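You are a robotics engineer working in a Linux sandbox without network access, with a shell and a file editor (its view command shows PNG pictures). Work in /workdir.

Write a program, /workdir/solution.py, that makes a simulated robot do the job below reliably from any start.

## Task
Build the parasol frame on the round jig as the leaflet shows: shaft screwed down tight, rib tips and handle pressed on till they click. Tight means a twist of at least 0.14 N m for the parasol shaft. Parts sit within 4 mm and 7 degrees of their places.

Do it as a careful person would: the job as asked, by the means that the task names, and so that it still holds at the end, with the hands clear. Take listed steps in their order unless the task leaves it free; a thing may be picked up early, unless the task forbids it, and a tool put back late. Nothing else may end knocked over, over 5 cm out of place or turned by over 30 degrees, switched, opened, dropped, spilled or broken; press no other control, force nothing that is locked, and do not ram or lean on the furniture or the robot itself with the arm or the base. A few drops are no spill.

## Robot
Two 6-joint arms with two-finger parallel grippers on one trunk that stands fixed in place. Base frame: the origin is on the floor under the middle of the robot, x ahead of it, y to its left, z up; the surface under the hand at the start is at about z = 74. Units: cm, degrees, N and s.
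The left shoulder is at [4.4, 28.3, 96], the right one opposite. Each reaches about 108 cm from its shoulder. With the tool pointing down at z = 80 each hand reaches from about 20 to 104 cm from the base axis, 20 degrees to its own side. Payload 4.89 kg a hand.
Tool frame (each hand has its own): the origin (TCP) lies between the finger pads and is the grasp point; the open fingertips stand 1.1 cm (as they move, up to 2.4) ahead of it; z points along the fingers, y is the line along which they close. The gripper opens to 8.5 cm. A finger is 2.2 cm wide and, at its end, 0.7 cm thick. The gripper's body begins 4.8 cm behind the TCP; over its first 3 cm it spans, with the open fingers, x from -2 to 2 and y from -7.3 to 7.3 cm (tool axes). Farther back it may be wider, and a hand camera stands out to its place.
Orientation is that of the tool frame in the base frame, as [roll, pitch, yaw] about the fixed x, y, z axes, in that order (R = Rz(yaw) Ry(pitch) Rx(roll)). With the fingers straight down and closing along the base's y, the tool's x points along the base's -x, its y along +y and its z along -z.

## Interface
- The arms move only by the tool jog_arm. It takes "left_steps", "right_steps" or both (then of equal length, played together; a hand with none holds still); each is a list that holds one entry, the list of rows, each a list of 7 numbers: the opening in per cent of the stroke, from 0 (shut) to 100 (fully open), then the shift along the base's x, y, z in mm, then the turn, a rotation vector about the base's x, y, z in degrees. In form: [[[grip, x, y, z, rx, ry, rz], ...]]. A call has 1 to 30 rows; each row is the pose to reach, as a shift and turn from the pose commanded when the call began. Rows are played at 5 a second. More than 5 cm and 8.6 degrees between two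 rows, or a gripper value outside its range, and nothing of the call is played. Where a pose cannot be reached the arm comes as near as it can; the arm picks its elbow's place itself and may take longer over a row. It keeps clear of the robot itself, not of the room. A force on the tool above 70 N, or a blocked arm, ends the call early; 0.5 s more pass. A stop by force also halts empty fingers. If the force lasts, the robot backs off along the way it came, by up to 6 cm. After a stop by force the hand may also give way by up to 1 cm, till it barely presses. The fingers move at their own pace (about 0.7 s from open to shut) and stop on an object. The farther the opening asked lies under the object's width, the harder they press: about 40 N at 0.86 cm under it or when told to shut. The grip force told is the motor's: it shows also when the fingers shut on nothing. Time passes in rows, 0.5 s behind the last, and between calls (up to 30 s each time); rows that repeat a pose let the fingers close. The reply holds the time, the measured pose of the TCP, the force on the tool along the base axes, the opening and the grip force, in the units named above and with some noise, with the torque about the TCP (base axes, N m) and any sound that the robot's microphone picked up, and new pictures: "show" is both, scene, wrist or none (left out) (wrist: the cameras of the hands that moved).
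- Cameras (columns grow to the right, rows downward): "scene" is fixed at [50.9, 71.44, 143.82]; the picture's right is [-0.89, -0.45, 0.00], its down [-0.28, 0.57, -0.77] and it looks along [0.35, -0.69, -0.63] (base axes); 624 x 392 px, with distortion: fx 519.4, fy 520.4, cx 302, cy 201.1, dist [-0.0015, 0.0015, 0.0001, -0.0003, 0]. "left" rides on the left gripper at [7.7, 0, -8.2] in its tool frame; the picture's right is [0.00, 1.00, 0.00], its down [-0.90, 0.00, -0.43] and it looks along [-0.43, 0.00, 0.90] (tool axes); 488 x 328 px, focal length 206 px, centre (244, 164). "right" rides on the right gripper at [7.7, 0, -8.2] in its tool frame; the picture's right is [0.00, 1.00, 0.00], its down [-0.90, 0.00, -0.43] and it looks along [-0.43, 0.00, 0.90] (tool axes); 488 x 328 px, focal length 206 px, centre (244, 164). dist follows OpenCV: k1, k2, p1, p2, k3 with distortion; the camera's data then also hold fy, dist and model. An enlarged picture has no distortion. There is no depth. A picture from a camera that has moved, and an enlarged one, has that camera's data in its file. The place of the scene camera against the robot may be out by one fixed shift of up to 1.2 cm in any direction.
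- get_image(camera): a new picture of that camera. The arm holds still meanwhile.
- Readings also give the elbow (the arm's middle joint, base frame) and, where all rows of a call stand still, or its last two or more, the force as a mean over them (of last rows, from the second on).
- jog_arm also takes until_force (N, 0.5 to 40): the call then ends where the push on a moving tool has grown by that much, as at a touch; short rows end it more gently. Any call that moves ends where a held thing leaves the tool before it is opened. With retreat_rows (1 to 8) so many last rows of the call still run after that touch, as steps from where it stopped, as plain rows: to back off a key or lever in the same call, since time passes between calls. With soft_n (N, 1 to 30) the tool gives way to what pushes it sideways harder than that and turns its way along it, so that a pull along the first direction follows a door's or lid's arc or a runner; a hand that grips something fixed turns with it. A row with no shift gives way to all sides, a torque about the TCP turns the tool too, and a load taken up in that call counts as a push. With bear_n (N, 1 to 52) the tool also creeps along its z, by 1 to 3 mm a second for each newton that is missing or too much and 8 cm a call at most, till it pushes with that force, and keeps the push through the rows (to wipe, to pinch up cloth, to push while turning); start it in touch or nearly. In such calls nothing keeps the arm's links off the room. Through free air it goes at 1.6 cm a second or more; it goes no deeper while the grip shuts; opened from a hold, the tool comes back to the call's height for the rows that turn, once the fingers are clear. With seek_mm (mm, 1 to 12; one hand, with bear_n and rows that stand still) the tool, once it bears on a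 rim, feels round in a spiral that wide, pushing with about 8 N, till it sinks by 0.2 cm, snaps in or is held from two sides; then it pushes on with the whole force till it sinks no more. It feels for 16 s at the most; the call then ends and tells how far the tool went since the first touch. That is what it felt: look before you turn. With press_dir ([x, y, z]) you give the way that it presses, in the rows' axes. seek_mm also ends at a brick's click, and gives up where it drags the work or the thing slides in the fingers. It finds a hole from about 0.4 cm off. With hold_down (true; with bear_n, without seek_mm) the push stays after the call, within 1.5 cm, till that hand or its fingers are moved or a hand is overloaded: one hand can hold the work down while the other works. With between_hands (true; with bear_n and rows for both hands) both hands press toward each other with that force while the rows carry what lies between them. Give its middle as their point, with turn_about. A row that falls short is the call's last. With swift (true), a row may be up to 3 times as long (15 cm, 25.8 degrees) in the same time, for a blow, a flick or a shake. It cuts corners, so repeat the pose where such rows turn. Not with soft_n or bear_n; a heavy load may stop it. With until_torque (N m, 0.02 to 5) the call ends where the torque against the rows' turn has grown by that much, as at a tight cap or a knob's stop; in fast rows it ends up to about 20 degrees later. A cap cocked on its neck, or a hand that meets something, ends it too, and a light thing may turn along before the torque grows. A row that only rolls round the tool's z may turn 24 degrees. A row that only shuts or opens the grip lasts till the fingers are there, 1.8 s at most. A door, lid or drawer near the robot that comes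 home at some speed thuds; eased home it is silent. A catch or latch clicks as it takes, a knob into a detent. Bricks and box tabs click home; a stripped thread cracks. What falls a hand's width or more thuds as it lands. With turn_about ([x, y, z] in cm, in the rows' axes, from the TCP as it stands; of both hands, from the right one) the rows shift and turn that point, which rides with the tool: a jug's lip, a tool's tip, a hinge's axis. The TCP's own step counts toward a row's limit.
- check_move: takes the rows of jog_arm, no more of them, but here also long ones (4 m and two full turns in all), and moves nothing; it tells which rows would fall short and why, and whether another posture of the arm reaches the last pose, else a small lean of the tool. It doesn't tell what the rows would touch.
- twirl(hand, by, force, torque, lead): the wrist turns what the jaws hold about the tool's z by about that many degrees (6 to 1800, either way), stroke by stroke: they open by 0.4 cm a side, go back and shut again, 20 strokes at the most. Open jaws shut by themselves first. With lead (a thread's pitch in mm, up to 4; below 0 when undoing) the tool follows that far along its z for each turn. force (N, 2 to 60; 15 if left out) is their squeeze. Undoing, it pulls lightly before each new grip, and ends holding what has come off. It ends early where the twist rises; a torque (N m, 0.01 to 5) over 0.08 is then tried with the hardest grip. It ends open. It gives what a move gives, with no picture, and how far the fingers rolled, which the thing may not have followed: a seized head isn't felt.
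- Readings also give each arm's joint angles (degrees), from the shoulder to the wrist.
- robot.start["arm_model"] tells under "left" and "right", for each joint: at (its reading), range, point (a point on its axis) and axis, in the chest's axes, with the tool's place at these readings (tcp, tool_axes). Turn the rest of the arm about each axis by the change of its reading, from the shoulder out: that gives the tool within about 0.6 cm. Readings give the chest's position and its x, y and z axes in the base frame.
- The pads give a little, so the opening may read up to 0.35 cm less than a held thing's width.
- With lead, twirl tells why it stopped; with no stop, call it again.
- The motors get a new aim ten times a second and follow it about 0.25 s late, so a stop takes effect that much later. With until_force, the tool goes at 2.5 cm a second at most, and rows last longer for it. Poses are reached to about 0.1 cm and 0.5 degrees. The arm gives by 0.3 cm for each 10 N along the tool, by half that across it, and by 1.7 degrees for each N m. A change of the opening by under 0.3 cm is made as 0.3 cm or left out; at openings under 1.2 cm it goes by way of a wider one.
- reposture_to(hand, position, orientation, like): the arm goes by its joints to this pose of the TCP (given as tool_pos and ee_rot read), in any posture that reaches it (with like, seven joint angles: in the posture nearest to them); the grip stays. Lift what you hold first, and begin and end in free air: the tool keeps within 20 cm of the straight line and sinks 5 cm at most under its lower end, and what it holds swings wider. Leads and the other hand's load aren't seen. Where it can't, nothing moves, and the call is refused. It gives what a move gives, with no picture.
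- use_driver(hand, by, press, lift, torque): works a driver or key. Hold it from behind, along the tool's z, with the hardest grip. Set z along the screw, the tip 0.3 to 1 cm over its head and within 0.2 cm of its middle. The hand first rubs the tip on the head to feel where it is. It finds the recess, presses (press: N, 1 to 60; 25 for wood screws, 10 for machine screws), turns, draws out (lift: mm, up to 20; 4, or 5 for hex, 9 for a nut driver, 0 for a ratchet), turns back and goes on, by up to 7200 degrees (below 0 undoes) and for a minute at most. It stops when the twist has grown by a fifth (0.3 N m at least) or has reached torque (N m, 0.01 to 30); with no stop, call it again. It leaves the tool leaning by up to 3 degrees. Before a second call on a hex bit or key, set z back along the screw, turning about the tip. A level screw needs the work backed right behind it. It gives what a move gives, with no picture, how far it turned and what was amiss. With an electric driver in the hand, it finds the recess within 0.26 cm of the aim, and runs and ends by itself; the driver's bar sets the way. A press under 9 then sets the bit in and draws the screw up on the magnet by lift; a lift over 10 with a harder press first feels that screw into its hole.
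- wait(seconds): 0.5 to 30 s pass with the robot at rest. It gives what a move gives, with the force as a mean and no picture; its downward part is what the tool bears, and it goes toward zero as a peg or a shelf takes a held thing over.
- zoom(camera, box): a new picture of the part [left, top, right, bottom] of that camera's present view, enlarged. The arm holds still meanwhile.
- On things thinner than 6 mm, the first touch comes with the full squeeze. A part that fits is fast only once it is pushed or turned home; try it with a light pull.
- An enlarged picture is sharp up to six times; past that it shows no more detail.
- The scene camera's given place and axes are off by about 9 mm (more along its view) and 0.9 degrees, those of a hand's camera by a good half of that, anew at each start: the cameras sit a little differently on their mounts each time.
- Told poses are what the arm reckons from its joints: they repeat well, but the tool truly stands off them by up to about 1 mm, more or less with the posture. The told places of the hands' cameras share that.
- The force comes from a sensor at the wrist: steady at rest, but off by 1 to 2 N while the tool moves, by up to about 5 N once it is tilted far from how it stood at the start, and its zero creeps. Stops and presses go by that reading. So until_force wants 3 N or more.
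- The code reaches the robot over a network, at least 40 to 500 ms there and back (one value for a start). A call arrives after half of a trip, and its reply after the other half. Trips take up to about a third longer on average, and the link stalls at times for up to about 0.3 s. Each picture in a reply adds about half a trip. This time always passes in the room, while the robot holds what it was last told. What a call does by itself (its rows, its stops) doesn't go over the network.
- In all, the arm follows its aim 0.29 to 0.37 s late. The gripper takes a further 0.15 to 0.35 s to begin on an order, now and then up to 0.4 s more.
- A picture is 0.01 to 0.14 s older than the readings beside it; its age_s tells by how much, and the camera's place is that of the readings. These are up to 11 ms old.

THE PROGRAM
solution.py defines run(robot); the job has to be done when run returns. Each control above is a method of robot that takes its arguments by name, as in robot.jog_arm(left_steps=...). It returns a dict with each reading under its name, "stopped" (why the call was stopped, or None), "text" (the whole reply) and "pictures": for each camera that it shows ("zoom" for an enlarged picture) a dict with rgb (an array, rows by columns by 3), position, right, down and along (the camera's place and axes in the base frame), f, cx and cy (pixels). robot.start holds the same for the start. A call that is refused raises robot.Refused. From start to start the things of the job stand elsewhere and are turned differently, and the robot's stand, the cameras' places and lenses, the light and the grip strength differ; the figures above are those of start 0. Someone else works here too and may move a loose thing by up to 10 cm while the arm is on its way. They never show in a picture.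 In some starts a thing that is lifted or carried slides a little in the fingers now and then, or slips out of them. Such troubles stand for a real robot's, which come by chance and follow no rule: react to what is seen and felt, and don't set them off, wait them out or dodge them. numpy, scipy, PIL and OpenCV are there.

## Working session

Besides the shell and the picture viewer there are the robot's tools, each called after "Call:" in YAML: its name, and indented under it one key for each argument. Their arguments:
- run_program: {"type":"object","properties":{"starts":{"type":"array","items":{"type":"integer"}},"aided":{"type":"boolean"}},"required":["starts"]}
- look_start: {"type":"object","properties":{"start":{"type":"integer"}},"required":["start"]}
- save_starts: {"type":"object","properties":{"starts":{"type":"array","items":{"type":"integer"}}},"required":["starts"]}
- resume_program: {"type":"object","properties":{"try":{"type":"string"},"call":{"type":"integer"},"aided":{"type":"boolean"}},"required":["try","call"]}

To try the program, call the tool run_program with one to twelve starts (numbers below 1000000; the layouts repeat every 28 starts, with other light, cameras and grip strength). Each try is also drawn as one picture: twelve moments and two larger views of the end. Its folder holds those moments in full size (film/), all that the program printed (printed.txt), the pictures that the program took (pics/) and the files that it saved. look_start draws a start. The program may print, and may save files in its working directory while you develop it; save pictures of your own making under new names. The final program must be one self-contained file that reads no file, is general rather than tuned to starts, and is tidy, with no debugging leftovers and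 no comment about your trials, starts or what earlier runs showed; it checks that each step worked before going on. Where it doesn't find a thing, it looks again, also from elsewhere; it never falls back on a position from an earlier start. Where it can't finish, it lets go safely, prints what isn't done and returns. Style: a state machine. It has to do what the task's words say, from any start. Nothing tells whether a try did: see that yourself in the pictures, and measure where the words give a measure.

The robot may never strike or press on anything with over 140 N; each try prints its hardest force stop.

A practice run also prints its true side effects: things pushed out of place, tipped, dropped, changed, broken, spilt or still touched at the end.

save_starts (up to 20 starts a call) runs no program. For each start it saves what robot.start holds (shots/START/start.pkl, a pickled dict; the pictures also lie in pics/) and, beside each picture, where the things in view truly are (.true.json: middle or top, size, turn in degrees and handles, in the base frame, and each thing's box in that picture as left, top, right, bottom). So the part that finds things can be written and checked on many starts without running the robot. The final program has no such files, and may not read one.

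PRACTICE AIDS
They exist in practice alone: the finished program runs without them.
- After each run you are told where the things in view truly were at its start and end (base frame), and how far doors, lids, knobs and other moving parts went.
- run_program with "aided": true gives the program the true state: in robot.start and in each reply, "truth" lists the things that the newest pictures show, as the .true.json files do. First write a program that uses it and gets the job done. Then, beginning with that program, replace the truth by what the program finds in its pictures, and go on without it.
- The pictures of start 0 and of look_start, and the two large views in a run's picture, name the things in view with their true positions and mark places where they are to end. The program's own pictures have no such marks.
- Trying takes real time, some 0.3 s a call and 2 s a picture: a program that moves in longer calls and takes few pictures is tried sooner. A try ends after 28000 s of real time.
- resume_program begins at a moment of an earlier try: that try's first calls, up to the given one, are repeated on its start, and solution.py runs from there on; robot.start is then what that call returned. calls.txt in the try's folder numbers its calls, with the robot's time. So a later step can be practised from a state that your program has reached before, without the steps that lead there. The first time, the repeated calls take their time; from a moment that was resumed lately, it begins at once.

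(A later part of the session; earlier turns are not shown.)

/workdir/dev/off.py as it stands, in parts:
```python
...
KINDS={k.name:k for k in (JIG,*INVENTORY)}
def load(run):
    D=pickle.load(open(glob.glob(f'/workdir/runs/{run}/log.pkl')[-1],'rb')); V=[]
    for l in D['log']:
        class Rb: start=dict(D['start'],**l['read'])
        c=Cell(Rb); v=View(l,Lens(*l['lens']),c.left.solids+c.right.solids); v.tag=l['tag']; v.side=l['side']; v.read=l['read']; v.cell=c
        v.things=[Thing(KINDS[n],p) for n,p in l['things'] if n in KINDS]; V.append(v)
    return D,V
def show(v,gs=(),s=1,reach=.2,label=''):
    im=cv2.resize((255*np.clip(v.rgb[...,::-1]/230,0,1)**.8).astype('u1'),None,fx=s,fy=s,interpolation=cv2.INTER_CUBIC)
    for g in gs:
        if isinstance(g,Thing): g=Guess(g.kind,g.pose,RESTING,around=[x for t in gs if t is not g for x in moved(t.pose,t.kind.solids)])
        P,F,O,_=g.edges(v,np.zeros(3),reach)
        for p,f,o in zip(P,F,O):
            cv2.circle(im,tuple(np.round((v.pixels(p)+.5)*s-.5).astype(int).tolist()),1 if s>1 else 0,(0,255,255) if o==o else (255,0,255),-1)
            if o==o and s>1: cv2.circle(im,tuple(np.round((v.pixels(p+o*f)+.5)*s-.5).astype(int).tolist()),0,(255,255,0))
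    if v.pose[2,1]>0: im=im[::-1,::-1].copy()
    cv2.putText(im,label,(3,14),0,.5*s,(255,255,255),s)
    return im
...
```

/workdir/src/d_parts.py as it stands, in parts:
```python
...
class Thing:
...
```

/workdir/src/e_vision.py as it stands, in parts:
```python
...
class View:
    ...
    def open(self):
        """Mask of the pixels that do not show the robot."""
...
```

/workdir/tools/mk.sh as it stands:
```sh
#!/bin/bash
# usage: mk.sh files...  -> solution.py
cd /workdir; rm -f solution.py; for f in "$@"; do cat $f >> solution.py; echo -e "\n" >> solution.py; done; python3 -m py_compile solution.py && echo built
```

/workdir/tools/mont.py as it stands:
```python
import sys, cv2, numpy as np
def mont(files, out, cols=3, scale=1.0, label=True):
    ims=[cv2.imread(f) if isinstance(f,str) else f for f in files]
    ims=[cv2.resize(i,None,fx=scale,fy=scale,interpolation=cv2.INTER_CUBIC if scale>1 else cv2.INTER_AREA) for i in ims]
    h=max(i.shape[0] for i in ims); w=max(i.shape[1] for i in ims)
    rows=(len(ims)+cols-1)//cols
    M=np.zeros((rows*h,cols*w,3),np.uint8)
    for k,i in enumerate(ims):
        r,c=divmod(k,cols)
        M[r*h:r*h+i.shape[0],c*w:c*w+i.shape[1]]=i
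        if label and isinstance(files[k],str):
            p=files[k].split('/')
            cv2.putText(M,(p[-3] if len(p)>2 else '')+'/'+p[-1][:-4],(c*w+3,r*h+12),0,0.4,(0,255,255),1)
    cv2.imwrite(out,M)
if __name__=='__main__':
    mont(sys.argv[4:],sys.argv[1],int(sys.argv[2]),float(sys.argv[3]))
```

Call:
run_program:
  starts: [1,2,3,4,5,6,7,8,10,11,12,13]
  aided: true

```text
start 1: the program ran to its end; ended at 1723 s after 702 calls; force stops 0; side effects: none; picture: runs/018_start1/film.png
truly, at the start (base frame, cm): red crown middle [77.2, -28.9, 76.8], turned 161.0 degrees; parasol rib middle [86.8, 40.6, 78.2], turned 0.0 degrees; parasol rib middle [86.8, 37.5, 78.2], turned 0.0 degrees; parasol rib middle [86.8, 34.4, 78.2], turned 0.0 degrees; parasol rib middle [86.8, 31.3, 78.2], turned 0.0 degrees; parasol rib middle [86.8, 28.2, 78.2], turned 0.0 degrees; parasol rib middle [86.8, 25.1, 78.2], turned 0.0 degrees; keeper disc middle [66.3, -52.6, 74.4], turned -8.0 degrees; red runner middle [84.2, -18.7, 75.6], turned 24.0 degrees; red rib tip middle [68.2, -30.5, 75.2], turned -98.0 degrees; red rib tip middle [67.8, -33.6, 75.2], turned -98.0 degrees; red rib tip middle [67.4, -36.6, 75.2], turned -98.0 degrees; red rib tip middle [66.9, -39.7, 75.2], turned -98.0 degrees; red rib tip middle [66.5, -42.8, 75.2], turned -98.0 degrees; red rib tip middle [66.0, -45.8, 75.2], turned -98.0 degrees; parasol shaft middle [93.2, -41.5, 81.9], turned -78.0 degrees
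truly, at the end (base frame, cm): red crown middle [82.2, -4.0, 78.4], turned 90.0 degrees; parasol rib middle [73.7, 0.8, 80.7], turned 150.0 degrees; parasol rib middle [90.7, -8.9, 80.7], turned -30.0 degrees; parasol rib middle [90.7, 0.9, 80.7], turned 30.0 degrees; parasol rib middle [82.2, -13.8, 80.7], turned -90.0 degrees; parasol rib middle [82.2, 5.8, 80.7], turned 91.0 degrees; parasol rib middle [73.7, -8.9, 80.7], turned -150.0 degrees; keeper disc middle [82.2, -4.1, 79.5], turned 158.0 degrees; red runner middle [82.2, -3.9, 85.5], turned -89.0 degrees; red rib tip middle [82.1, 14.5, 82.8], turned 1.0 degrees; red rib tip middle [82.2, -22.6, 82.8], turned -180.0 degrees; red rib tip middle [98.3, -13.2, 82.8], turned -113.0 degrees; red rib tip middle [98.3, 5.3, 82.8], turned -72.0 degrees; red rib tip middle [66.1, 5.2, 82.7], turned 60.0 degrees; red rib tip middle [66.2, -13.3, 82.7], turned 120.0 degrees; parasol shaft middle [82.2, -4.0, 87.4], turned 175.0 degrees
The parasol frame is built.
t 1723.3 calls 702 cpu 127

start 2: the program ran to its end; ended at 1029 s after 430 calls; force stops 0; side effects: pf rib1 is still touched; picture: runs/018_start2/film.png
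truly, at the start (base frame, cm): red crown middle [71.6, -26.0, 76.8], turned 68.0 degrees; parasol rib middle [79.3, 31.9, 78.2], turned 23.0 degrees; parasol rib middle [80.5, 29.1, 78.2], turned 23.0 degrees; parasol rib middle [81.7, 26.2, 78.2], turned 23.0 degrees; parasol rib middle [82.9, 23.4, 78.2], turned 23.0 degrees; parasol rib middle [84.2, 20.5, 78.2], turned 23.0 degrees; parasol rib middle [85.4, 17.7, 78.2], turned 23.0 degrees; keeper disc middle [90.2, -28.2, 74.4], turned 21.0 degrees; red runner middle [86.2, -55.5, 75.6], turned -154.0 degrees; red rib tip middle [72.8, -37.6, 75.2], turned -74.0 degrees; red rib tip middle [73.6, -40.5, 75.2], turned -74.0 degrees; red rib tip middle [74.5, -43.5, 75.2], turned -74.0 degrees; red rib tip middle [75.4, -46.5, 75.2], turned -74.0 degrees; red rib tip middle [76.2, -49.5, 75.2], turned -74.0 degrees; red rib tip middle [77.1, -52.4, 75.2], turned -74.0 degrees; parasol shaft middle [96.6, -46.4, 81.9], turned -109.0 degrees
truly, at the end (base frame, cm): red crown middle [82.1, -8.7, 78.0], turned 73.0 degrees; parasol rib middle [79.3, 31.9, 78.2], turned 23.0 degrees; parasol rib middle [45.6, 30.0, 103.2], turned 180.0 degrees; parasol rib middle [81.7, 26.2, 78.2], turned 23.0 degrees; parasol rib middle [82.9, 23.4, 78.2], turned 23.0 degrees; parasol rib middle [84.2, 20.5, 78.2], turned 23.0 degrees; parasol rib middle [85.4, 17.7, 78.2], turned 23.0 degrees; keeper disc middle [90.2, -28.2, 74.4], turned 21.0 degrees; red runner middle [86.2, -55.5, 75.6], turned -154.0 degrees; red rib tip middle [72.8, -37.6, 75.2], turned -74.0 degrees; red rib tip middle [73.6, -40.5, 75.2], turned -74.0 degrees; red rib tip middle [74.5, -43.5, 75.2], turned -74.0 degrees; red rib tip middle [75.4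, -46.5, 75.2], turned -74.0 degrees; red rib tip middle [76.2, -49.5, 75.2], turned -74.0 degrees; red rib tip middle [77.1, -52.4, 75.2], turned -74.0 degrees; parasol shaft middle [96.6, -46.4, 81.9], turned -109.0 degrees
INSERT: the right arm stopped on its way: stopped in row 15 (right hand): the held thing left the tool; the commanded pose is now the measured one
INSERT: the rib does not go in
INSERT: the rib does not go in
INSERT: the rib does not go in
INSERT: the rib does not go in
INSERT: the rib does not go in
INSERT: the rib does not go in
INSERT: the rib does not go in
PLAN: no grasp brings the rib to its place
Not done: rib, rib, rib, rib, rib, rib, keeper disc, shaft, runner, handle, rib tip, rib tip, rib tip, rib tip, rib tip, rib tip, tightening the shaft
t 1028.6 calls 430 cpu 88

start 3: the program ran to its end; ended at 1913 s after 792 calls; force stops 0; side effects: none; picture: runs/018_start3/film.png
truly, at the start (base frame, cm): red crown middle [95.3, -43.9, 76.8], turned 74.0 degrees; parasol rib middle [83.5, 43.5, 78.2], turned 1.0 degrees; parasol rib middle [83.6, 40.4, 78.2], turned 1.0 degrees; parasol rib middle [83.6, 37.3, 78.2], turned 1.0 degrees; parasol rib middle [83.7, 34.2, 78.2], turned 1.0 degrees; parasol rib middle [83.8, 31.1, 78.2], turned 1.0 degrees; parasol rib middle [83.8, 28.0, 78.2], turned 1.0 degrees; keeper disc middle [77.3, -21.7, 74.4], turned -76.0 degrees; red runner middle [89.9, -13.8, 75.6], turned 58.0 degrees; red rib tip middle [69.1, -25.2, 75.2], turned -92.0 degrees; red rib tip middle [69.0, -28.3, 75.2], turned -92.0 degrees; red rib tip middle [68.8, -31.4, 75.2], turned -92.0 degrees; red rib tip middle [68.7, -34.5, 75.2], turned -92.0 degrees; red rib tip middle [68.6, -37.6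, 75.2], turned -92.0 degrees; red rib tip middle [68.5, -40.7, 75.2], turned -92.0 degrees; parasol shaft middle [82.4, -39.7, 81.9], turned -69.0 degrees
truly, at the end (base frame, cm): red crown middle [82.2, 1.0, 78.4], turned 150.0 degrees; parasol rib middle [90.7, 6.0, 80.7], turned 30.0 degrees; parasol rib middle [73.7, 5.9, 80.7], turned 150.0 degrees; parasol rib middle [73.8, -3.9, 80.7], turned -150.0 degrees; parasol rib middle [82.2, 10.8, 80.7], turned 90.0 degrees; parasol rib middle [82.2, -8.8, 80.7], turned -90.0 degrees; parasol rib middle [90.7, -3.9, 80.7], turned -30.0 degrees; keeper disc middle [82.2, 1.0, 79.5], turned -38.0 degrees; red runner middle [82.2, 1.0, 85.5], turned 66.0 degrees; red rib tip middle [82.3, -17.5, 82.8], turned -180.0 degrees; red rib tip middle [82.1, 19.6, 82.8], turned 0.0 degrees; red rib tip middle [98.3, -8.3, 82.8], turned -114.0 degrees; red rib tip middle [98.2, 10.4, 82.8], turned -65.0 degrees; red rib tip middle [66.1, 10.2, 82.7], turned 60.0 degrees; red rib tip middle [66.2, -8.3, 82.7], turned 120.0 degrees; parasol shaft middle [82.2, 1.0, 87.4], turned 98.0 degrees
PICK: the crown is not where it was seen
The parasol frame is built.
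t 1913.3 calls 792 cpu 183

start 4: the program ran to its end; ended at 1141 s after 470 calls; force stops 0; side effects: none; picture: runs/018_start4/film.png
truly, at the start (base frame, cm): red crown middle [77.0, -16.3, 76.8], turned -26.0 degrees; parasol rib middle [93.2, 30.0, 78.2], turned -29.0 degrees; parasol rib middle [91.7, 27.2, 78.2], turned -29.0 degrees; parasol rib middle [90.3, 24.5, 78.2], turned -29.0 degrees; parasol rib middle [88.8, 21.8, 78.2], turned -29.0 degrees; parasol rib middle [87.3, 19.1, 78.2], turned -29.0 degrees; parasol rib middle [85.8, 16.3, 78.2], turned -29.0 degrees; keeper disc middle [96.1, -53.1, 74.4], turned -15.0 degrees; red runner middle [74.1, -51.9, 75.6], turned 167.0 degrees; red rib tip middle [81.4, -26.6, 75.2], turned -82.0 degrees; red rib tip middle [81.8, -29.6, 75.2], turned -82.0 degrees; red rib tip middle [82.3, -32.7, 75.2], turned -82.0 degrees; red rib tip middle [82.7, -35.8, 75.2], turned -82.0 degrees; red rib tip middle [83.2, -38.8, 75.2], turned -82.0 degrees; red rib tip middle [83.6, -41.9, 75.2], turned -82.0 degrees; parasol shaft middle [101.4, -40.5, 81.9], turned -93.0 degrees
truly, at the end (base frame, cm): red crown middle [92.2, -4.0, 78.4], turned 89.0 degrees; parasol rib middle [93.2, 29.9, 78.2], turned -29.0 degrees; parasol rib middle [83.6, 0.9, 80.7], turned 150.0 degrees; parasol rib middle [83.7, -8.9, 80.7], turned -150.0 degrees; parasol rib middle [92.3, 5.8, 80.7], turned 90.0 degrees; parasol rib middle [92.2, -14.0, 80.7], turned -90.0 degrees; parasol rib middle [100.7, -8.9, 80.7], turned -30.0 degrees; keeper disc middle [96.1, -53.1, 74.4], turned -15.0 degrees; red runner middle [74.1, -51.9, 75.6], turned 167.0 degrees; red rib tip middle [81.4, -26.6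, 75.2], turned -82.0 degrees; red rib tip middle [81.8, -29.6, 75.2], turned -82.0 degrees; red rib tip middle [82.3, -32.7, 75.2], turned -82.0 degrees; red rib tip middle [82.7, -35.8, 75.2], turned -82.0 degrees; red rib tip middle [83.2, -38.8, 75.2], turned -82.0 degrees; red rib tip middle [83.6, -41.9, 75.2], turned -82.0 degrees; parasol shaft middle [101.4, -40.5, 81.9], turned -93.0 degrees
MAKE_ROOM: no hand has room to slide the leaflet back
PLAN: no grasp brings the rib to its place
PLAN: no grasp brings the rib to its place
PLAN: no grasp brings the rib to its place
PLAN: no grasp brings the rib to its place
PLAN: no grasp brings the rib to its place
PLAN: no grasp brings the rib to its place
PLAN: no grasp brings the rib to its place
PLAN: no grasp brings the rib to its place
Not done: rib, keeper disc, shaft, runner, handle, rib tip, rib tip, rib tip, rib tip, rib tip, rib tip, tightening the shaft
t 1140.8 calls 470 cpu 180

start 5: the program ran to its end; ended at 1792 s after 759 calls; force stops 0; side effects: none; picture: runs/018_start5/film.png
truly, at the start (base frame, cm): red crown middle [72.1, -56.0, 76.8], turned -95.0 degrees; parasol rib middle [71.5, 26.3, 78.2], turned 9.0 degrees; parasol rib middle [72.0, 23.2, 78.2], turned 9.0 degrees; parasol rib middle [72.5, 20.2, 78.2], turned 9.0 degrees; parasol rib middle [73.1, 17.1, 78.2], turned 9.0 degrees; parasol rib middle [73.6, 14.1, 78.2], turned 9.0 degrees; parasol rib middle [74.1, 11.0, 78.2], turned 9.0 degrees; keeper disc middle [85.3, -30.5, 74.4], turned -158.0 degrees; red runner middle [91.7, -22.6, 75.6], turned -44.0 degrees; red rib tip middle [70.3, -31.0, 75.2], turned -87.0 degrees; red rib tip middle [70.5, -34.1, 75.2], turned -87.0 degrees; red rib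 tip middle [70.6, -37.2, 75.2], turned -87.0 degrees; red rib tip middle [70.8, -40.3, 75.2], turned -87.0 degrees; red rib tip middle [70.9, -43.4, 75.2], turned -87.0 degrees; red rib tip middle [71.1, -46.5, 75.2], turned -87.0 degrees; parasol shaft middle [86.1, -51.3, 81.9], turned -62.0 degrees
truly, at the end (base frame, cm): red crown middle [82.2, -9.0, 78.4], turned -90.0 degrees; parasol rib middle [82.2, 0.8, 80.7], turned 90.0 degrees; parasol rib middle [90.7, -13.9, 80.7], turned -30.0 degrees; parasol rib middle [90.7, -4.0, 80.7], turned 30.0 degrees; parasol rib middle [73.8, -13.9, 80.7], turned -150.0 degrees; parasol rib middle [82.2, -18.8, 80.7], turned -90.0 degrees; parasol rib middle [73.7, -4.1, 80.7], turned 150.0 degrees; keeper disc middle [82.3, -8.9, 79.5], turned -25.0 degrees; red runner middle [82.3, -9.0, 85.5], turned 68.0 degrees; red rib tip middle [66.2, -18.4, 82.7], turned 107.0 degrees; red rib tip middle [66.1, 0.2, 82.7], turned 66.0 degrees; red rib tip middle [82.2, -27.5, 82.8], turned 180.0 degrees; red rib tip middle [98.3, -18.3, 82.8], turned -114.0 degrees; red rib tip middle [82.2, 9.6, 82.8], turned 1.0 degrees; red rib tip middle [98.3, 0.4, 82.8], turned -72.0 degrees; parasol shaft middle [82.2, -9.0, 87.4], turned -8.0 degrees
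The parasol frame is built.
t 1792.3 calls 759 cpu 112

start 6: the program ran to its end; ended at 1847 s after 669 calls; force stops 0; side effects: none; picture: runs/018_start6/film.png
truly, at the start (base frame, cm): red crown middle [92.9, -26.0, 76.8], turned -13.0 degrees; parasol rib middle [74.5, 29.9, 78.2], turned 16.0 degrees; parasol rib middle [75.4, 26.9, 78.2], turned 16.0 degrees; parasol rib middle [76.2, 23.9, 78.2], turned 16.0 degrees; parasol rib middle [77.1, 20.9, 78.2], turned 16.0 degrees; parasol rib middle [77.9, 18.0, 78.2], turned 16.0 degrees; parasol rib middle [78.8, 15.0, 78.2], turned 16.0 degrees; keeper disc middle [94.9, -53.0, 74.4], turned 68.0 degrees; red runner middle [81.8, -26.5, 75.6], turned -66.0 degrees; red rib tip middle [70.8, -36.7, 75.2], turned -81.0 degrees; red rib tip middle [71.3, -39.7, 75.2], turned -81.0 degrees; red rib tip middle [71.8, -42.8, 75.2], turned -81.0 degrees; red rib tip middle [72.3, -45.9, 75.2], turned -81.0 degrees; red rib tip middle [72.8, -48.9, 75.2], turned -81.0 degrees; red rib tip middle [73.2, -52.0, 75.2], turned -81.0 degrees; parasol shaft middle [101.8, -43.9, 81.9], turned -67.0 degrees
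truly, at the end (base frame, cm): red crown middle [82.2, -9.0, 78.4], turned 30.0 degrees; parasol rib middle [73.8, -13.9, 80.7], turned -150.0 degrees; parasol rib middle [82.2, 0.8, 80.7], turned 90.0 degrees; parasol rib middle [73.7, -4.2, 80.7], turned 150.0 degrees; parasol rib middle [90.7, -13.9, 80.7], turned -30.0 degrees; parasol rib middle [82.2, -18.8, 80.7], turned -90.0 degrees; parasol rib middle [90.7, -4.1, 80.7], turned 30.0 degrees; keeper disc middle [82.2, -9.0, 79.5], turned 101.0 degrees; red runner middle [82.2, -9.0, 85.5], turned -31.0 degrees; red rib tip middle [82.2, -27.6, 82.8], turned 180.0 degrees; red rib tip middle [98.3, 0.3, 82.8], turned -72.0 degrees; red rib tip middle [82.1, 9.5, 82.8], turned 0.0 degrees; red rib tip middle [98.3, -18.2, 82.8], turned -114.0 degrees; red rib tip middle [66.2, -18.3, 82.7], turned 120.0 degrees; red rib tip middle [66.1, 0.1, 82.7], turned 60.0 degrees; parasol shaft middle [82.2, -9.0, 87.4], turned -68.0 degrees
The parasol frame is built.
t 1847.0 calls 669 cpu 107

start 7: the program ran to its end; ended at 1850 s after 759 calls; force stops 0; side effects: none; picture: runs/018_start7/film.png
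truly, at the start (base frame, cm): red crown middle [94.5, -41.6, 76.8], turned -54.0 degrees; parasol rib middle [84.1, 36.9, 78.2], turned 16.0 degrees; parasol rib middle [85.0, 33.9, 78.2], turned 16.0 degrees; parasol rib middle [85.8, 31.0, 78.2], turned 16.0 degrees; parasol rib middle [86.7, 28.0, 78.2], turned 16.0 degrees; parasol rib middle [87.5, 25.0, 78.2], turned 16.0 degrees; parasol rib middle [88.4, 22.0, 78.2], turned 16.0 degrees; keeper disc middle [75.7, -14.8, 74.4], turned 126.0 degrees; red runner middle [70.6, 2.4, 75.6], turned 41.0 degrees; red rib tip middle [72.2, -26.1, 75.2], turned -87.0 degrees; red rib tip middle [72.4, -29.2, 75.2], turned -87.0 degrees; red rib tip middle [72.6, -32.3, 75.2], turned -87.0 degrees; red rib tip middle [72.8, -35.4, 75.2], turned -87.0 degrees; red rib tip middle [72.9, -38.5, 75.2], turned -87.0 degrees; red rib tip middle [73.1, -41.6, 75.2], turned -87.0 degrees; parasol shaft middle [101.5, -28.4, 81.9], turned -127.0 degrees
truly, at the end (base frame, cm): red crown middle [87.2, 1.0, 78.4], turned 30.0 degrees; parasol rib middle [95.7, -3.9, 80.7], turned -30.0 degrees; parasol rib middle [95.7, 6.0, 80.7], turned 30.0 degrees; parasol rib middle [87.2, 10.8, 80.7], turned 90.0 degrees; parasol rib middle [78.8, 5.9, 80.7], turned 150.0 degrees; parasol rib middle [87.2, -8.8, 80.7], turned -90.0 degrees; parasol rib middle [78.8, -3.9, 80.7], turned -150.0 degrees; keeper disc middle [87.1, 1.0, 79.5], turned 126.0 degrees; red runner middle [87.3, 1.0, 85.5], turned 43.0 degrees; red rib tip middle [103.3, -8.2, 82.8], turned -61.0 degrees; red rib tip middle [87.2, 19.6, 82.8], turned 0.0 degrees; red rib tip middle [103.2, 10.4, 82.8], turned -60.0 degrees; red rib tip middle [87.1, -17.5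, 82.8], turned -175.0 degrees; red rib tip middle [71.2, -8.3, 82.7], turned 120.0 degrees; red rib tip middle [71.2, 10.3, 82.7], turned 61.0 degrees; parasol shaft middle [87.2, 1.0, 87.4], turned -97.0 degrees
INSERT: the rib does not go in
PICK: the runner is not where it was seen
The parasol frame is built.
t 1850.1 calls 759 cpu 132

start 8: the program ran to its end; ended at 1926 s after 826 calls; force stops 0; side effects: none; picture: runs/018_start8/film.png
truly, at the start (base frame, cm): red crown middle [81.9, -21.5, 76.8], turned -141.0 degrees; parasol rib middle [88.0, 41.5, 78.2], turned -16.0 degrees; parasol rib middle [87.2, 38.5, 78.2], turned -16.0 degrees; parasol rib middle [86.3, 35.6, 78.2], turned -16.0 degrees; parasol rib middle [85.4, 32.6, 78.2], turned -16.0 degrees; parasol rib middle [84.6, 29.6, 78.2], turned -16.0 degrees; parasol rib middle [83.7, 26.6, 78.2], turned -16.0 degrees; keeper disc middle [76.7, -12.3, 74.4], turned -13.0 degrees; red runner middle [90.5, -36.6, 75.6], turned -123.0 degrees; red rib tip middle [73.0, -28.6, 75.2], turned -93.0 degrees; red rib tip middle [72.8, -31.7, 75.2], turned -93.0 degrees; red rib tip middle [72.7, -34.8, 75.2], turned -93.0 degrees; red rib tip middle [72.5, -37.9, 75.2], turned -93.0 degrees; red rib tip middle [72.4, -41.0, 75.2], turned -93.0 degrees; red rib tip middle [72.2, -44.1, 75.2], turned -93.0 degrees; parasol shaft middle [93.3, -26.5, 81.9], turned -83.0 degrees
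truly, at the end (base frame, cm): red crown middle [87.2, 1.0, 78.4], turned -90.0 degrees; parasol rib middle [95.7, 6.0, 80.7], turned 30.0 degrees; parasol rib middle [78.7, 5.9, 80.7], turned 150.0 degrees; parasol rib middle [87.2, -8.8, 80.7], turned -90.0 degrees; parasol rib middle [78.8, -3.9, 80.7], turned -150.0 degrees; parasol rib middle [95.8, -3.9, 80.7], turned -30.0 degrees; parasol rib middle [87.2, 10.8, 80.7], turned 90.0 degrees; keeper disc middle [87.2, 1.0, 79.5], turned -70.0 degrees; red runner middle [87.2, 1.0, 85.5], turned -72.0 degrees; red rib tip middle [87.1, 19.5, 82.8], turned 1.0 degrees; red rib tip middle [103.2, 10.4, 82.8], turned -72.0 degrees; red rib tip middle [103.4, -8.2, 82.8], turned -99.0 degrees; red rib tip middle [87.2, -17.6, 82.8], turned -180.0 degrees; red rib tip middle [71.2, -8.3, 82.7], turned 120.0 degrees; red rib tip middle [71.2, 10.3, 82.7], turned 54.0 degrees; parasol shaft middle [87.2, 1.0, 87.4], turned -40.0 degrees
PICK: the rib tip is not where it was seen
The parasol frame is built.
t 1926.4 calls 826 cpu 118

start 10: the program ran to its end; ended at 2195 s after 816 calls; force stops 0; side effects: none; picture: runs/018_start10/film.png
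truly, at the start (base frame, cm): red crown middle [71.7, -57.8, 76.8], turned 110.0 degrees; parasol rib middle [81.7, 33.5, 78.2], turned 24.0 degrees; parasol rib middle [83.0, 30.7, 78.2], turned 24.0 degrees; parasol rib middle [84.2, 27.9, 78.2], turned 24.0 degrees; parasol rib middle [85.5, 25.0, 78.2], turned 24.0 degrees; parasol rib middle [86.7, 22.2, 78.2], turned 24.0 degrees; parasol rib middle [88.0, 19.4, 78.2], turned 24.0 degrees; keeper disc middle [74.6, -47.9, 74.4], turned -108.0 degrees; red runner middle [101.9, -48.6, 75.6], turned 91.0 degrees; red rib tip middle [85.5, -40.4, 75.2], turned -91.0 degrees; red rib tip middle [85.5, -43.5, 75.2], turned -91.0 degrees; red rib tip middle [85.4, -46.6, 75.2], turned -91.0 degrees; red rib tip middle [85.3, -49.7, 75.2], turned -91.0 degrees; red rib tip middle [85.3, -52.8, 75.2], turned -91.0 degrees; red rib tip middle [85.2, -55.9, 75.2], turned -91.0 degrees; parasol shaft middle [106.4, -35.5, 81.9], turned -60.0 degrees
truly, at the end (base frame, cm): red crown middle [87.2, -9.0, 78.4], turned -150.0 degrees; parasol rib middle [78.7, -13.8, 80.7], turned -150.0 degrees; parasol rib middle [87.2, 0.8, 80.7], turned 90.0 degrees; parasol rib middle [78.7, -4.1, 80.7], turned 150.0 degrees; parasol rib middle [95.7, -14.0, 80.7], turned -30.0 degrees; parasol rib middle [95.7, -4.1, 80.7], turned 30.0 degrees; parasol rib middle [87.3, -18.8, 80.7], turned -90.0 degrees; keeper disc middle [87.2, -9.1, 79.5], turned -105.0 degrees; red runner middle [87.2, -9.1, 85.5], turned 98.0 degrees; red rib tip middle [87.2, 9.5, 82.8], turned -6.0 degrees; red rib tip middle [87.3, -27.6, 82.8], turned -180.0 degrees; red rib tip middle [103.3, 0.3, 82.8], turned -78.0 degrees; red rib tip middle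 [103.3, -18.3, 82.8], turned -108.0 degrees; red rib tip middle [71.1, -18.2, 82.7], turned 119.0 degrees; red rib tip middle [71.1, 0.2, 82.7], turned 60.0 degrees; parasol shaft middle [87.2, -9.0, 87.4], turned 37.0 degrees
PICK: the crown is not where it was seen
INSERT: the rib is not seen in the fingers as it was taken
INSERT: the rib is not seen in the fingers as it was taken
The parasol frame is built.
t 2195.1 calls 816 cpu 165

start 11: the program ran to its end; ended at 691 s after 281 calls; force stops 0; side effects: pf rib3 is still touched; picture: runs/018_start11/film.png
truly, at the start (base frame, cm): red crown middle [91.4, -31.1, 76.8], turned 86.0 degrees; parasol rib middle [83.1, 31.1, 78.2], turned -5.0 degrees; parasol rib middle [82.8, 28.0, 78.2], turned -5.0 degrees; parasol rib middle [82.6, 24.9, 78.2], turned -5.0 degrees; parasol rib middle [82.3, 21.8, 78.2], turned -5.0 degrees; parasol rib middle [82.1, 18.7, 78.2], turned -5.0 degrees; parasol rib middle [81.8, 15.6, 78.2], turned -5.0 degrees; keeper disc middle [94.4, -60.4, 74.4], turned -85.0 degrees; red runner middle [88.3, -37.7, 75.6], turned -101.0 degrees; red rib tip middle [79.8, -36.7, 75.2], turned -119.0 degrees; red rib tip middle [78.3, -39.4, 75.2], turned -119.0 degrees; red rib tip middle [76.8, -42.1, 75.2], turned -119.0 degrees; red rib tip middle [75.3, -44.8, 75.2], turned -119.0 degrees; red rib tip middle [73.7, -47.5, 75.2], turned -119.0 degrees; red rib tip middle [72.2, -50.2, 75.2], turned -119.0 degrees; parasol shaft middle [105.5, -49.9, 81.9], turned -80.0 degrees
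truly, at the end (base frame, cm): red crown middle [87.2, -14.0, 78.4], turned -151.0 degrees; parasol rib middle [87.2, -4.2, 80.7], turned 90.0 degrees; parasol rib middle [95.7, -18.9, 80.7], turned -30.0 degrees; parasol rib middle [95.7, -9.2, 80.7], turned 30.0 degrees; parasol rib middle [45.7, -29.9, 103.9], turned 179.0 degrees; parasol rib middle [82.0, 18.7, 78.2], turned -5.0 degrees; parasol rib middle [81.8, 15.6, 78.2], turned -5.0 degrees; keeper disc middle [94.4, -60.4, 74.4], turned -85.0 degrees; red runner middle [88.3, -37.7, 75.6], turned -101.0 degrees; red rib tip middle [79.8, -36.7, 75.2], turned -119.0 degrees; red rib tip middle [78.3, -39.4, 75.2], turned -119.0 degrees; red rib tip middle [76.8, -42.1, 75.2], turned -119.0 degrees; red rib tip middle [75.3, -44.8, 75.2], turned -119.0 degrees; red rib tip middle [73.7, -47.5, 75.2], turned -119.0 degrees; red rib tip middle [72.2, -50.2, 75.2], turned -119.0 degrees; parasol shaft middle [105.5, -49.9, 81.9], turned -80.0 degrees
INSERT: the rib is not seen in the fingers as it was taken
INSERT: the rib is not seen in the fingers as it was taken
INSERT: the rib is not seen in the fingers as it was taken
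INSERT: the rib is not seen in the fingers as it was taken
INSERT: the rib is not seen in the fingers as it was taken
INSERT: the rib is not seen in the fingers as it was taken
INSERT: the rib is not seen in the fingers as it was taken
INSERT: the rib is not seen in the fingers as it was taken
Not done: rib, rib, rib, keeper disc, shaft, runner, handle, rib tip, rib tip, rib tip, rib tip, rib tip, rib tip, tightening the shaft
t 691.4 calls 281 cpu 62

start 12: the program ran to its end; ended at 1744 s after 716 calls; force stops 0; side effects: none; picture: runs/018_start12/film.png
truly, at the start (base frame, cm): red crown middle [68.1, -21.7, 76.8], turned -10.0 degrees; parasol rib middle [95.3, 33.9, 78.2], turned -31.0 degrees; parasol rib middle [93.7, 31.3, 78.2], turned -31.0 degrees; parasol rib middle [92.1, 28.6, 78.2], turned -31.0 degrees; parasol rib middle [90.5, 26.0, 78.2], turned -31.0 degrees; parasol rib middle [88.9, 23.3, 78.2], turned -31.0 degrees; parasol rib middle [87.3, 20.7, 78.2], turned -31.0 degrees; keeper disc middle [80.1, -21.4, 74.4], turned 78.0 degrees; red runner middle [82.8, -57.8, 75.6], turned -138.0 degrees; red rib tip middle [66.6, -31.7, 75.2], turned -91.0 degrees; red rib tip middle [66.6, -34.7, 75.2], turned -91.0 degrees; red rib tip middle [66.5, -37.8, 75.2], turned -91.0 degrees; red rib tip middle [66.5, -40.9, 75.2], turned -91.0 degrees; red rib tip middle [66.4, -44.0, 75.2], turned -91.0 degrees; red rib tip middle [66.4, -47.1, 75.2], turned -91.0 degrees; parasol shaft middle [88.9, -37.2, 81.9], turned -90.0 degrees
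truly, at the end (base frame, cm): red crown middle [82.2, -4.0, 78.4], turned -90.0 degrees; parasol rib middle [90.7, 0.9, 80.7], turned 30.0 degrees; parasol rib middle [82.2, -13.8, 80.7], turned -90.0 degrees; parasol rib middle [73.7, 0.8, 80.7], turned 150.0 degrees; parasol rib middle [90.8, -8.9, 80.7], turned -30.0 degrees; parasol rib middle [73.8, -8.9, 80.7], turned -150.0 degrees; parasol rib middle [82.2, 5.8, 80.7], turned 91.0 degrees; keeper disc middle [82.2, -4.1, 79.5], turned 111.0 degrees; red runner middle [82.3, -4.0, 85.5], turned -31.0 degrees; red rib tip middle [98.3, 5.3, 82.8], turned -72.0 degrees; red rib tip middle [82.1, 14.5, 82.8], turned 1.0 degrees; red rib tip middle [82.3, -22.6, 82.8], turned -179.0 degrees; red rib tip middle [98.4, -13.2, 82.8], turned -114.0 degrees; red rib tip middle [66.1, 5.2, 82.7], turned 60.0 degrees; red rib tip middle [66.2, -13.3, 82.7], turned 121.0 degrees; parasol shaft middle [82.2, -4.0, 87.4], turned 83.0 degrees
The parasol frame is built.
t 1743.8 calls 716 cpu 140

start 13: the program ran to its end; ended at 2042 s after 723 calls; force stops 0; side effects: none; picture: runs/018_start13/film.png
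truly, at the start (base frame, cm): red crown middle [91.8, -29.9, 76.8], turned 100.0 degrees; parasol rib middle [83.3, 33.5, 78.2], turned -4.0 degrees; parasol rib middle [83.1, 30.4, 78.2], turned -4.0 degrees; parasol rib middle [82.9, 27.3, 78.2], turned -4.0 degrees; parasol rib middle [82.7, 24.3, 78.2], turned -4.0 degrees; parasol rib middle [82.5, 21.2, 78.2], turned -4.0 degrees; parasol rib middle [82.3, 18.1, 78.2], turned -4.0 degrees; keeper disc middle [79.6, -25.4, 74.4], turned 106.0 degrees; red runner middle [87.8, -22.9, 75.6], turned -121.0 degrees; red rib tip middle [71.8, -26.9, 75.2], turned -90.0 degrees; red rib tip middle [71.8, -30.0, 75.2], turned -90.0 degrees; red rib tip middle [71.8, -33.1, 75.2], turned -90.0 degrees; red rib tip middle [71.8, -36.2, 75.2], turned -90.0 degrees; red rib tip middle [71.9, -39.3, 75.2], turned -90.0 degrees; red rib tip middle [71.9, -42.4, 75.2], turned -90.0 degrees; parasol shaft middle [102.5, -26.0, 81.9], turned -121.0 degrees
truly, at the end (base frame, cm): red crown middle [87.2, 1.0, 78.4], turned 150.0 degrees; parasol rib middle [78.7, 5.9, 80.7], turned 151.0 degrees; parasol rib middle [87.2, 10.8, 80.7], turned 90.0 degrees; parasol rib middle [78.8, -3.9, 80.7], turned -150.0 degrees; parasol rib middle [95.7, -3.9, 80.7], turned -30.0 degrees; parasol rib middle [87.2, -8.8, 80.7], turned -90.0 degrees; parasol rib middle [95.7, 6.0, 80.7], turned 30.0 degrees; keeper disc middle [87.2, 1.0, 79.5], turned -41.0 degrees; red runner middle [87.3, 1.0, 85.5], turned -72.0 degrees; red rib tip middle [87.2, 19.6, 82.8], turned 0.0 degrees; red rib tip middle [103.3, -8.3, 82.8], turned -99.0 degrees; red rib tip middle [103.3, 10.3, 82.8], turned -72.0 degrees; red rib tip middle [71.1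, 10.2, 82.8], turned 61.0 degrees; red rib tip middle [87.2, -17.5, 82.8], turned -180.0 degrees; red rib tip middle [71.2, -8.3, 82.7], turned 120.0 degrees; parasol shaft middle [87.2, 1.0, 87.4], turned -71.0 degrees
The parasol frame is built.
t 2041.9 calls 723 cpu 126
```

```bash
cd /workdir && cp -r src bak/src_03 && tools/mk.sh src/*.py && tools/tr 018_start2 80 175 s | cut -c1-110 | head -32; grep -B3 -A3 'left the tool' runs/018_start2/trace.txt | head -8 | cut -c1-150; tools/tr 018_start11 200 281 s | grep -E 'fit rib|!!|INS' | tail -12; tools/tr 018_start10 0 900 s | grep -B6 'not seen' | grep -E 'fit rib|INS'
```

```text
built
MAKE_ROOM call 83 t 219.4
SURVEY call 86 t 249.3
 leg right crown w 5.2 c .0 lean .0 .0 [ 71.56 -25.97 73.91] [82.2 -8.96 75.49]
PICK call 115 t 306.4
 fit crown sup .87 seen 1.00 d [-. -. .1 .04 -.06 -.06]
INSERT call 120 t 335.2
 !! the right arm stopped on its way: stopped in row 15 (right hand): the held thing left the tool; the comman
RECOVER call 122 t 342.3
SURVEY call 124 t 347.2
 leg left crown w 5.2 c .0 lean 23.0 20.0 [66.82 -6.65 74.42] [82.2 -8.96 75.49]
PICK call 153 t 404.3
 fit crown sup .86 seen 1.00 d [-.03 .17 .05 1.43 .86 1.81]
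INSERT call 159 t 439.8
 fit crown sup .64 seen 1.67 d [-.01 . -.01 -.37 .25 .01]
 fit crown sup .65 seen 1.68 d [-.01 . -.03 -.71 .5 -. ]
CHECK call 167 t 464.6
 fit crown sup .82 seen 1.91 d [-.02 -.05 -.03 -.68 .27 -.05]
 leg left rib w .4 c .3 lean 30.0 30.0 [72.93 25.88 75.28] [83.66 -9.8 77.74]
PICK call 171 t 468.8
     120 r 9 uf [71.55, -25.98, 80.99] F [0.7, 0.1, -0.4] M [-0.04, 0.1, -0.01] w 5.24 37.5  
INSERT call 120 t 335.2
     121 r 12  [72.81, -23.61, 85.55] F [-0.4, -1.0, -0.2] M [0.12, -0.07, 0.01] w 5.24 37.6  
     122 r 18  [79.66, -7.9, 85.49] F [0.7, -0.6, -0.1] M [0.08, 0.07, 0.01] w 4.15 0.1  stopped in row 15 (right hand): the held thing left the tool;
  !! the right arm stopped on its way: stopped in row 15 (right hand): the held thing left the tool; the commanded pose is now the measured one
RECOVER call 122 t 342.3
     123 r 3  [79.66, -7.9, 85.51] F [0.1, -0.1, -0.2] M [0.01, 0.01, 0.0] w 5.08 0.0  
     124 r 9 uf [79.57, -8.22, 88.46] F [0.2, 0.2, 0.8] M [-0.05, 0.04, -0.01] w 5.08 0.1  
INSERT call 251 t 612.1
 fit rib sup .48 seen 1.13 d [ .01 -.01 -.05 -.04 -.39 .15]
 fit rib sup .48 seen 1.13 d [ .02 -. -.07 -.06 -.45 .18]
 !! the rib is not seen in the fingers as it was taken
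INSERT call 259 t 631.9
 fit rib sup .48 seen 1.12 d [ .01 -. -.05 -.02 -.31 .13]
 fit rib sup .48 seen 1.12 d [ .01 -. -.06 -.04 -.18 .15]
 !! the rib is not seen in the fingers as it was taken
INSERT call 267 t 651.2
 fit rib sup .45 seen 1.11 d [ .01 -. -.05 -.03 -.38 .03]
 fit rib sup .45 seen 1.10 d [ .02 -. -.07 -.05 -.38 .05]
 !! the rib is not seen in the fingers as it was taken
 fit rib sup .89 seen .71 d [ .05 .09 -.01 .04 -. -.17]
INSERT call 221 t 622.7
 fit rib sup .47 seen .89 d [ .01 -.02 -.05 .01 -.9 .05]
 fit rib sup .47 seen .89 d [-.01 -.02 -.02 .02 -.87 .06]
 fit rib sup .73 seen .56 d [-.03 .04 -. .05 -1.59 -.27]
 fit rib sup .40 seen .80 d [ . -.02 -.03 . -.19 .02]
 fit rib sup .50 seen .87 d [ . -.02 -.02 -.04 2.22 .03]
```

```bash
cd /workdir && tools/tr 018_start2 155 215 | grep -E 'pic|uf|fit (crown|rib)' | cut -c1-100 | head -42;  tools/tr 018_start11 251 260 | grep pic;  tools/tr 018_start10 221 240 | grep pic
```

```text
 156 zoom left pic 71
 fit crown sup .86 seen 1.00 d [-.03 .17 .05 1.43 .86 1.81]
 157 l 12 uf [65.22 -5.22 77.27] F [.4 .7 .5] w 6.08 .1
 159 l 9 uf [65.22 -5.22 80.72] F [.7 .6 -.9] w 5.15 35.3
 163 zoom left pic 72
 165 zoom right pic 73
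 fit crown sup .64 seen 1.67 d [-.01 . -.01 -.37 .25 .01]
 fit crown sup .65 seen 1.68 d [-.01 . -.03 -.71 .5 -. ]
 166 l 24 uf [81.92 -8.97 79.17] F [-.2 1.4 4.2] w 5.15 35.0
 167 l 6 uf [81.93 -8.97 79.16] F [.6 .3 1.1] w 5.15 35.1 stopped in row 5 (left hand): the force on
 170 zoom left pic 74
 171 zoom right pic 75
 fit crown sup .82 seen 1.91 d [-.02 -.05 -.03 -.68 .27 -.05]
 176 zoom left pic 76
 fit rib sup .95 seen .84 d [ .13 -.02 -. -.01 -. .06]
 177 l 12 uf [76.65 27.56 77.88] F [.4 .8 1.2] w 1.33 .1
 180 l 9 uf [76.74 27.51 81.37] F [.4 .9 .0] w .4 36.4
 184 zoom left pic 77
 186 zoom right pic 78
 fit rib sup .78 seen .99 d [-.01 -.01 .03 -. .07 .06]
 fit crown sup .64 seen .92 d [-.04 -.02 .01 -.13 -.18 -.16]
 fit rib sup .79 seen 1.00 d [-.09 -.02 .05 -.02 .2 .06]
 fit crown sup .64 seen .92 d [-.03 -.02 .02 -.13 -.18 -.16]
 187 l 21 uf [87.12 -11.81 81.42] F [.7 .8 .2] w .4 36.0 stopped in row 12 (left hand): the force on
 188 l 4 uf [87.14 -11.82 82.23] F [.7 1.0 .1] w .4 35.5
 192 l 21 uf [87.12 -11.69 81.38] F [.4 .9 .7] w .4 36.0 stopped in row 12 (left hand): the force on
 193 l 4 uf [87.13 -11.68 82.28] F [.8 .6 .1] w .4 35.6
 196 l 20 uf [87.16 -11.93 81.33] F [.8 .7 .7] w .4 35.6 stopped in row 12 (left hand): the force on
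 197 l 4 uf [87.17 -11.92 82.25] F [.5 .9 .3] w .4 36.0
 198 zoom left pic 79
 199 zoom right pic 80
 fit rib sup .77 seen 1.00 d [-.04 .01 .18 .01 2. -.03]
 fit crown sup .62 seen .91 d [ .02 -.01 .01 -.1 .01 -.09]
 fit rib sup .78 seen 1.01 d [-.07 . .22 -. 2.25 .02]
 fit crown sup .63 seen .91 d [ .02 -.01 .02 -.12 .02 -.2 ]
 201 l 21 uf [87.25 -11.76 81.44] F [.7 1.1 .4] w .4 35.7 stopped in row 11 (left hand): the force o
 202 l 4 uf [87.25 -11.74 82.26] F [.7 .5 .5] w .4 35.4
 206 l 20 uf [86.94 -11.75 81.41] F [.9 1.1 1.4] w .4 36.7 stopped in row 10 (left hand): the force 
 207 l 4 uf [86.98 -11.76 82.21] F [1.0 .8 .1] w .4 35.9
 209 l 21 uf [87.23 -11.95 81.37] F [.6 .3 1.3] w .4 36.2 stopped in row 11 (left hand): the force o
 210 l 4 uf [87.22 -11.96 82.14] F [.3 .9 .5] w .4 36.3
 211 zoom left pic 81
 251 zoom left pic 84
 255 zoom right pic 85
 259 zoom left pic 86
 225 zoom left pic 87
 229 zoom right pic 88
 238 zoom left pic 89
 240 zoom right pic 90
```

```bash
cd /workdir && cat > tools/sf.py <<'E'
# sf.py cols scale RUN "idx" [RUN "idx" ...] : logged views with their final fits
exec(open('/workdir/dev/off.py').read())
ims=[]
for run,idx in zip(sys.argv[3::2],sys.argv[4::2]):
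    D,V=load(run); L=D['log']
    for i in map(int,idx.split()):
        f=L[i].get('fits') or L[min(i+1,len(L)-1)].get('fits') or [[]]
        ims.append(show(V[i],[Thing(KINDS[n],p) for n,p in f[-1 if L[i]['tag']!='pick' else 0]],2,label=f'{run[-2:]}/{i} {V[i].tag} {V[i].side}'))
mont(ims,'/workdir/tmp/m.png',int(sys.argv[1]),float(sys.argv[2])/2)
E
sed -i 's/(3,14),0,.5\*s/(3,14*s),0,.5*s/' dev/off.py
python3 tools/sf.py 3 1.05 018_start2 "71 72 73 74 75 77" 018_start11 "86 85 87" 018_start10 "87 88 90"
```

```text
(no output)
```

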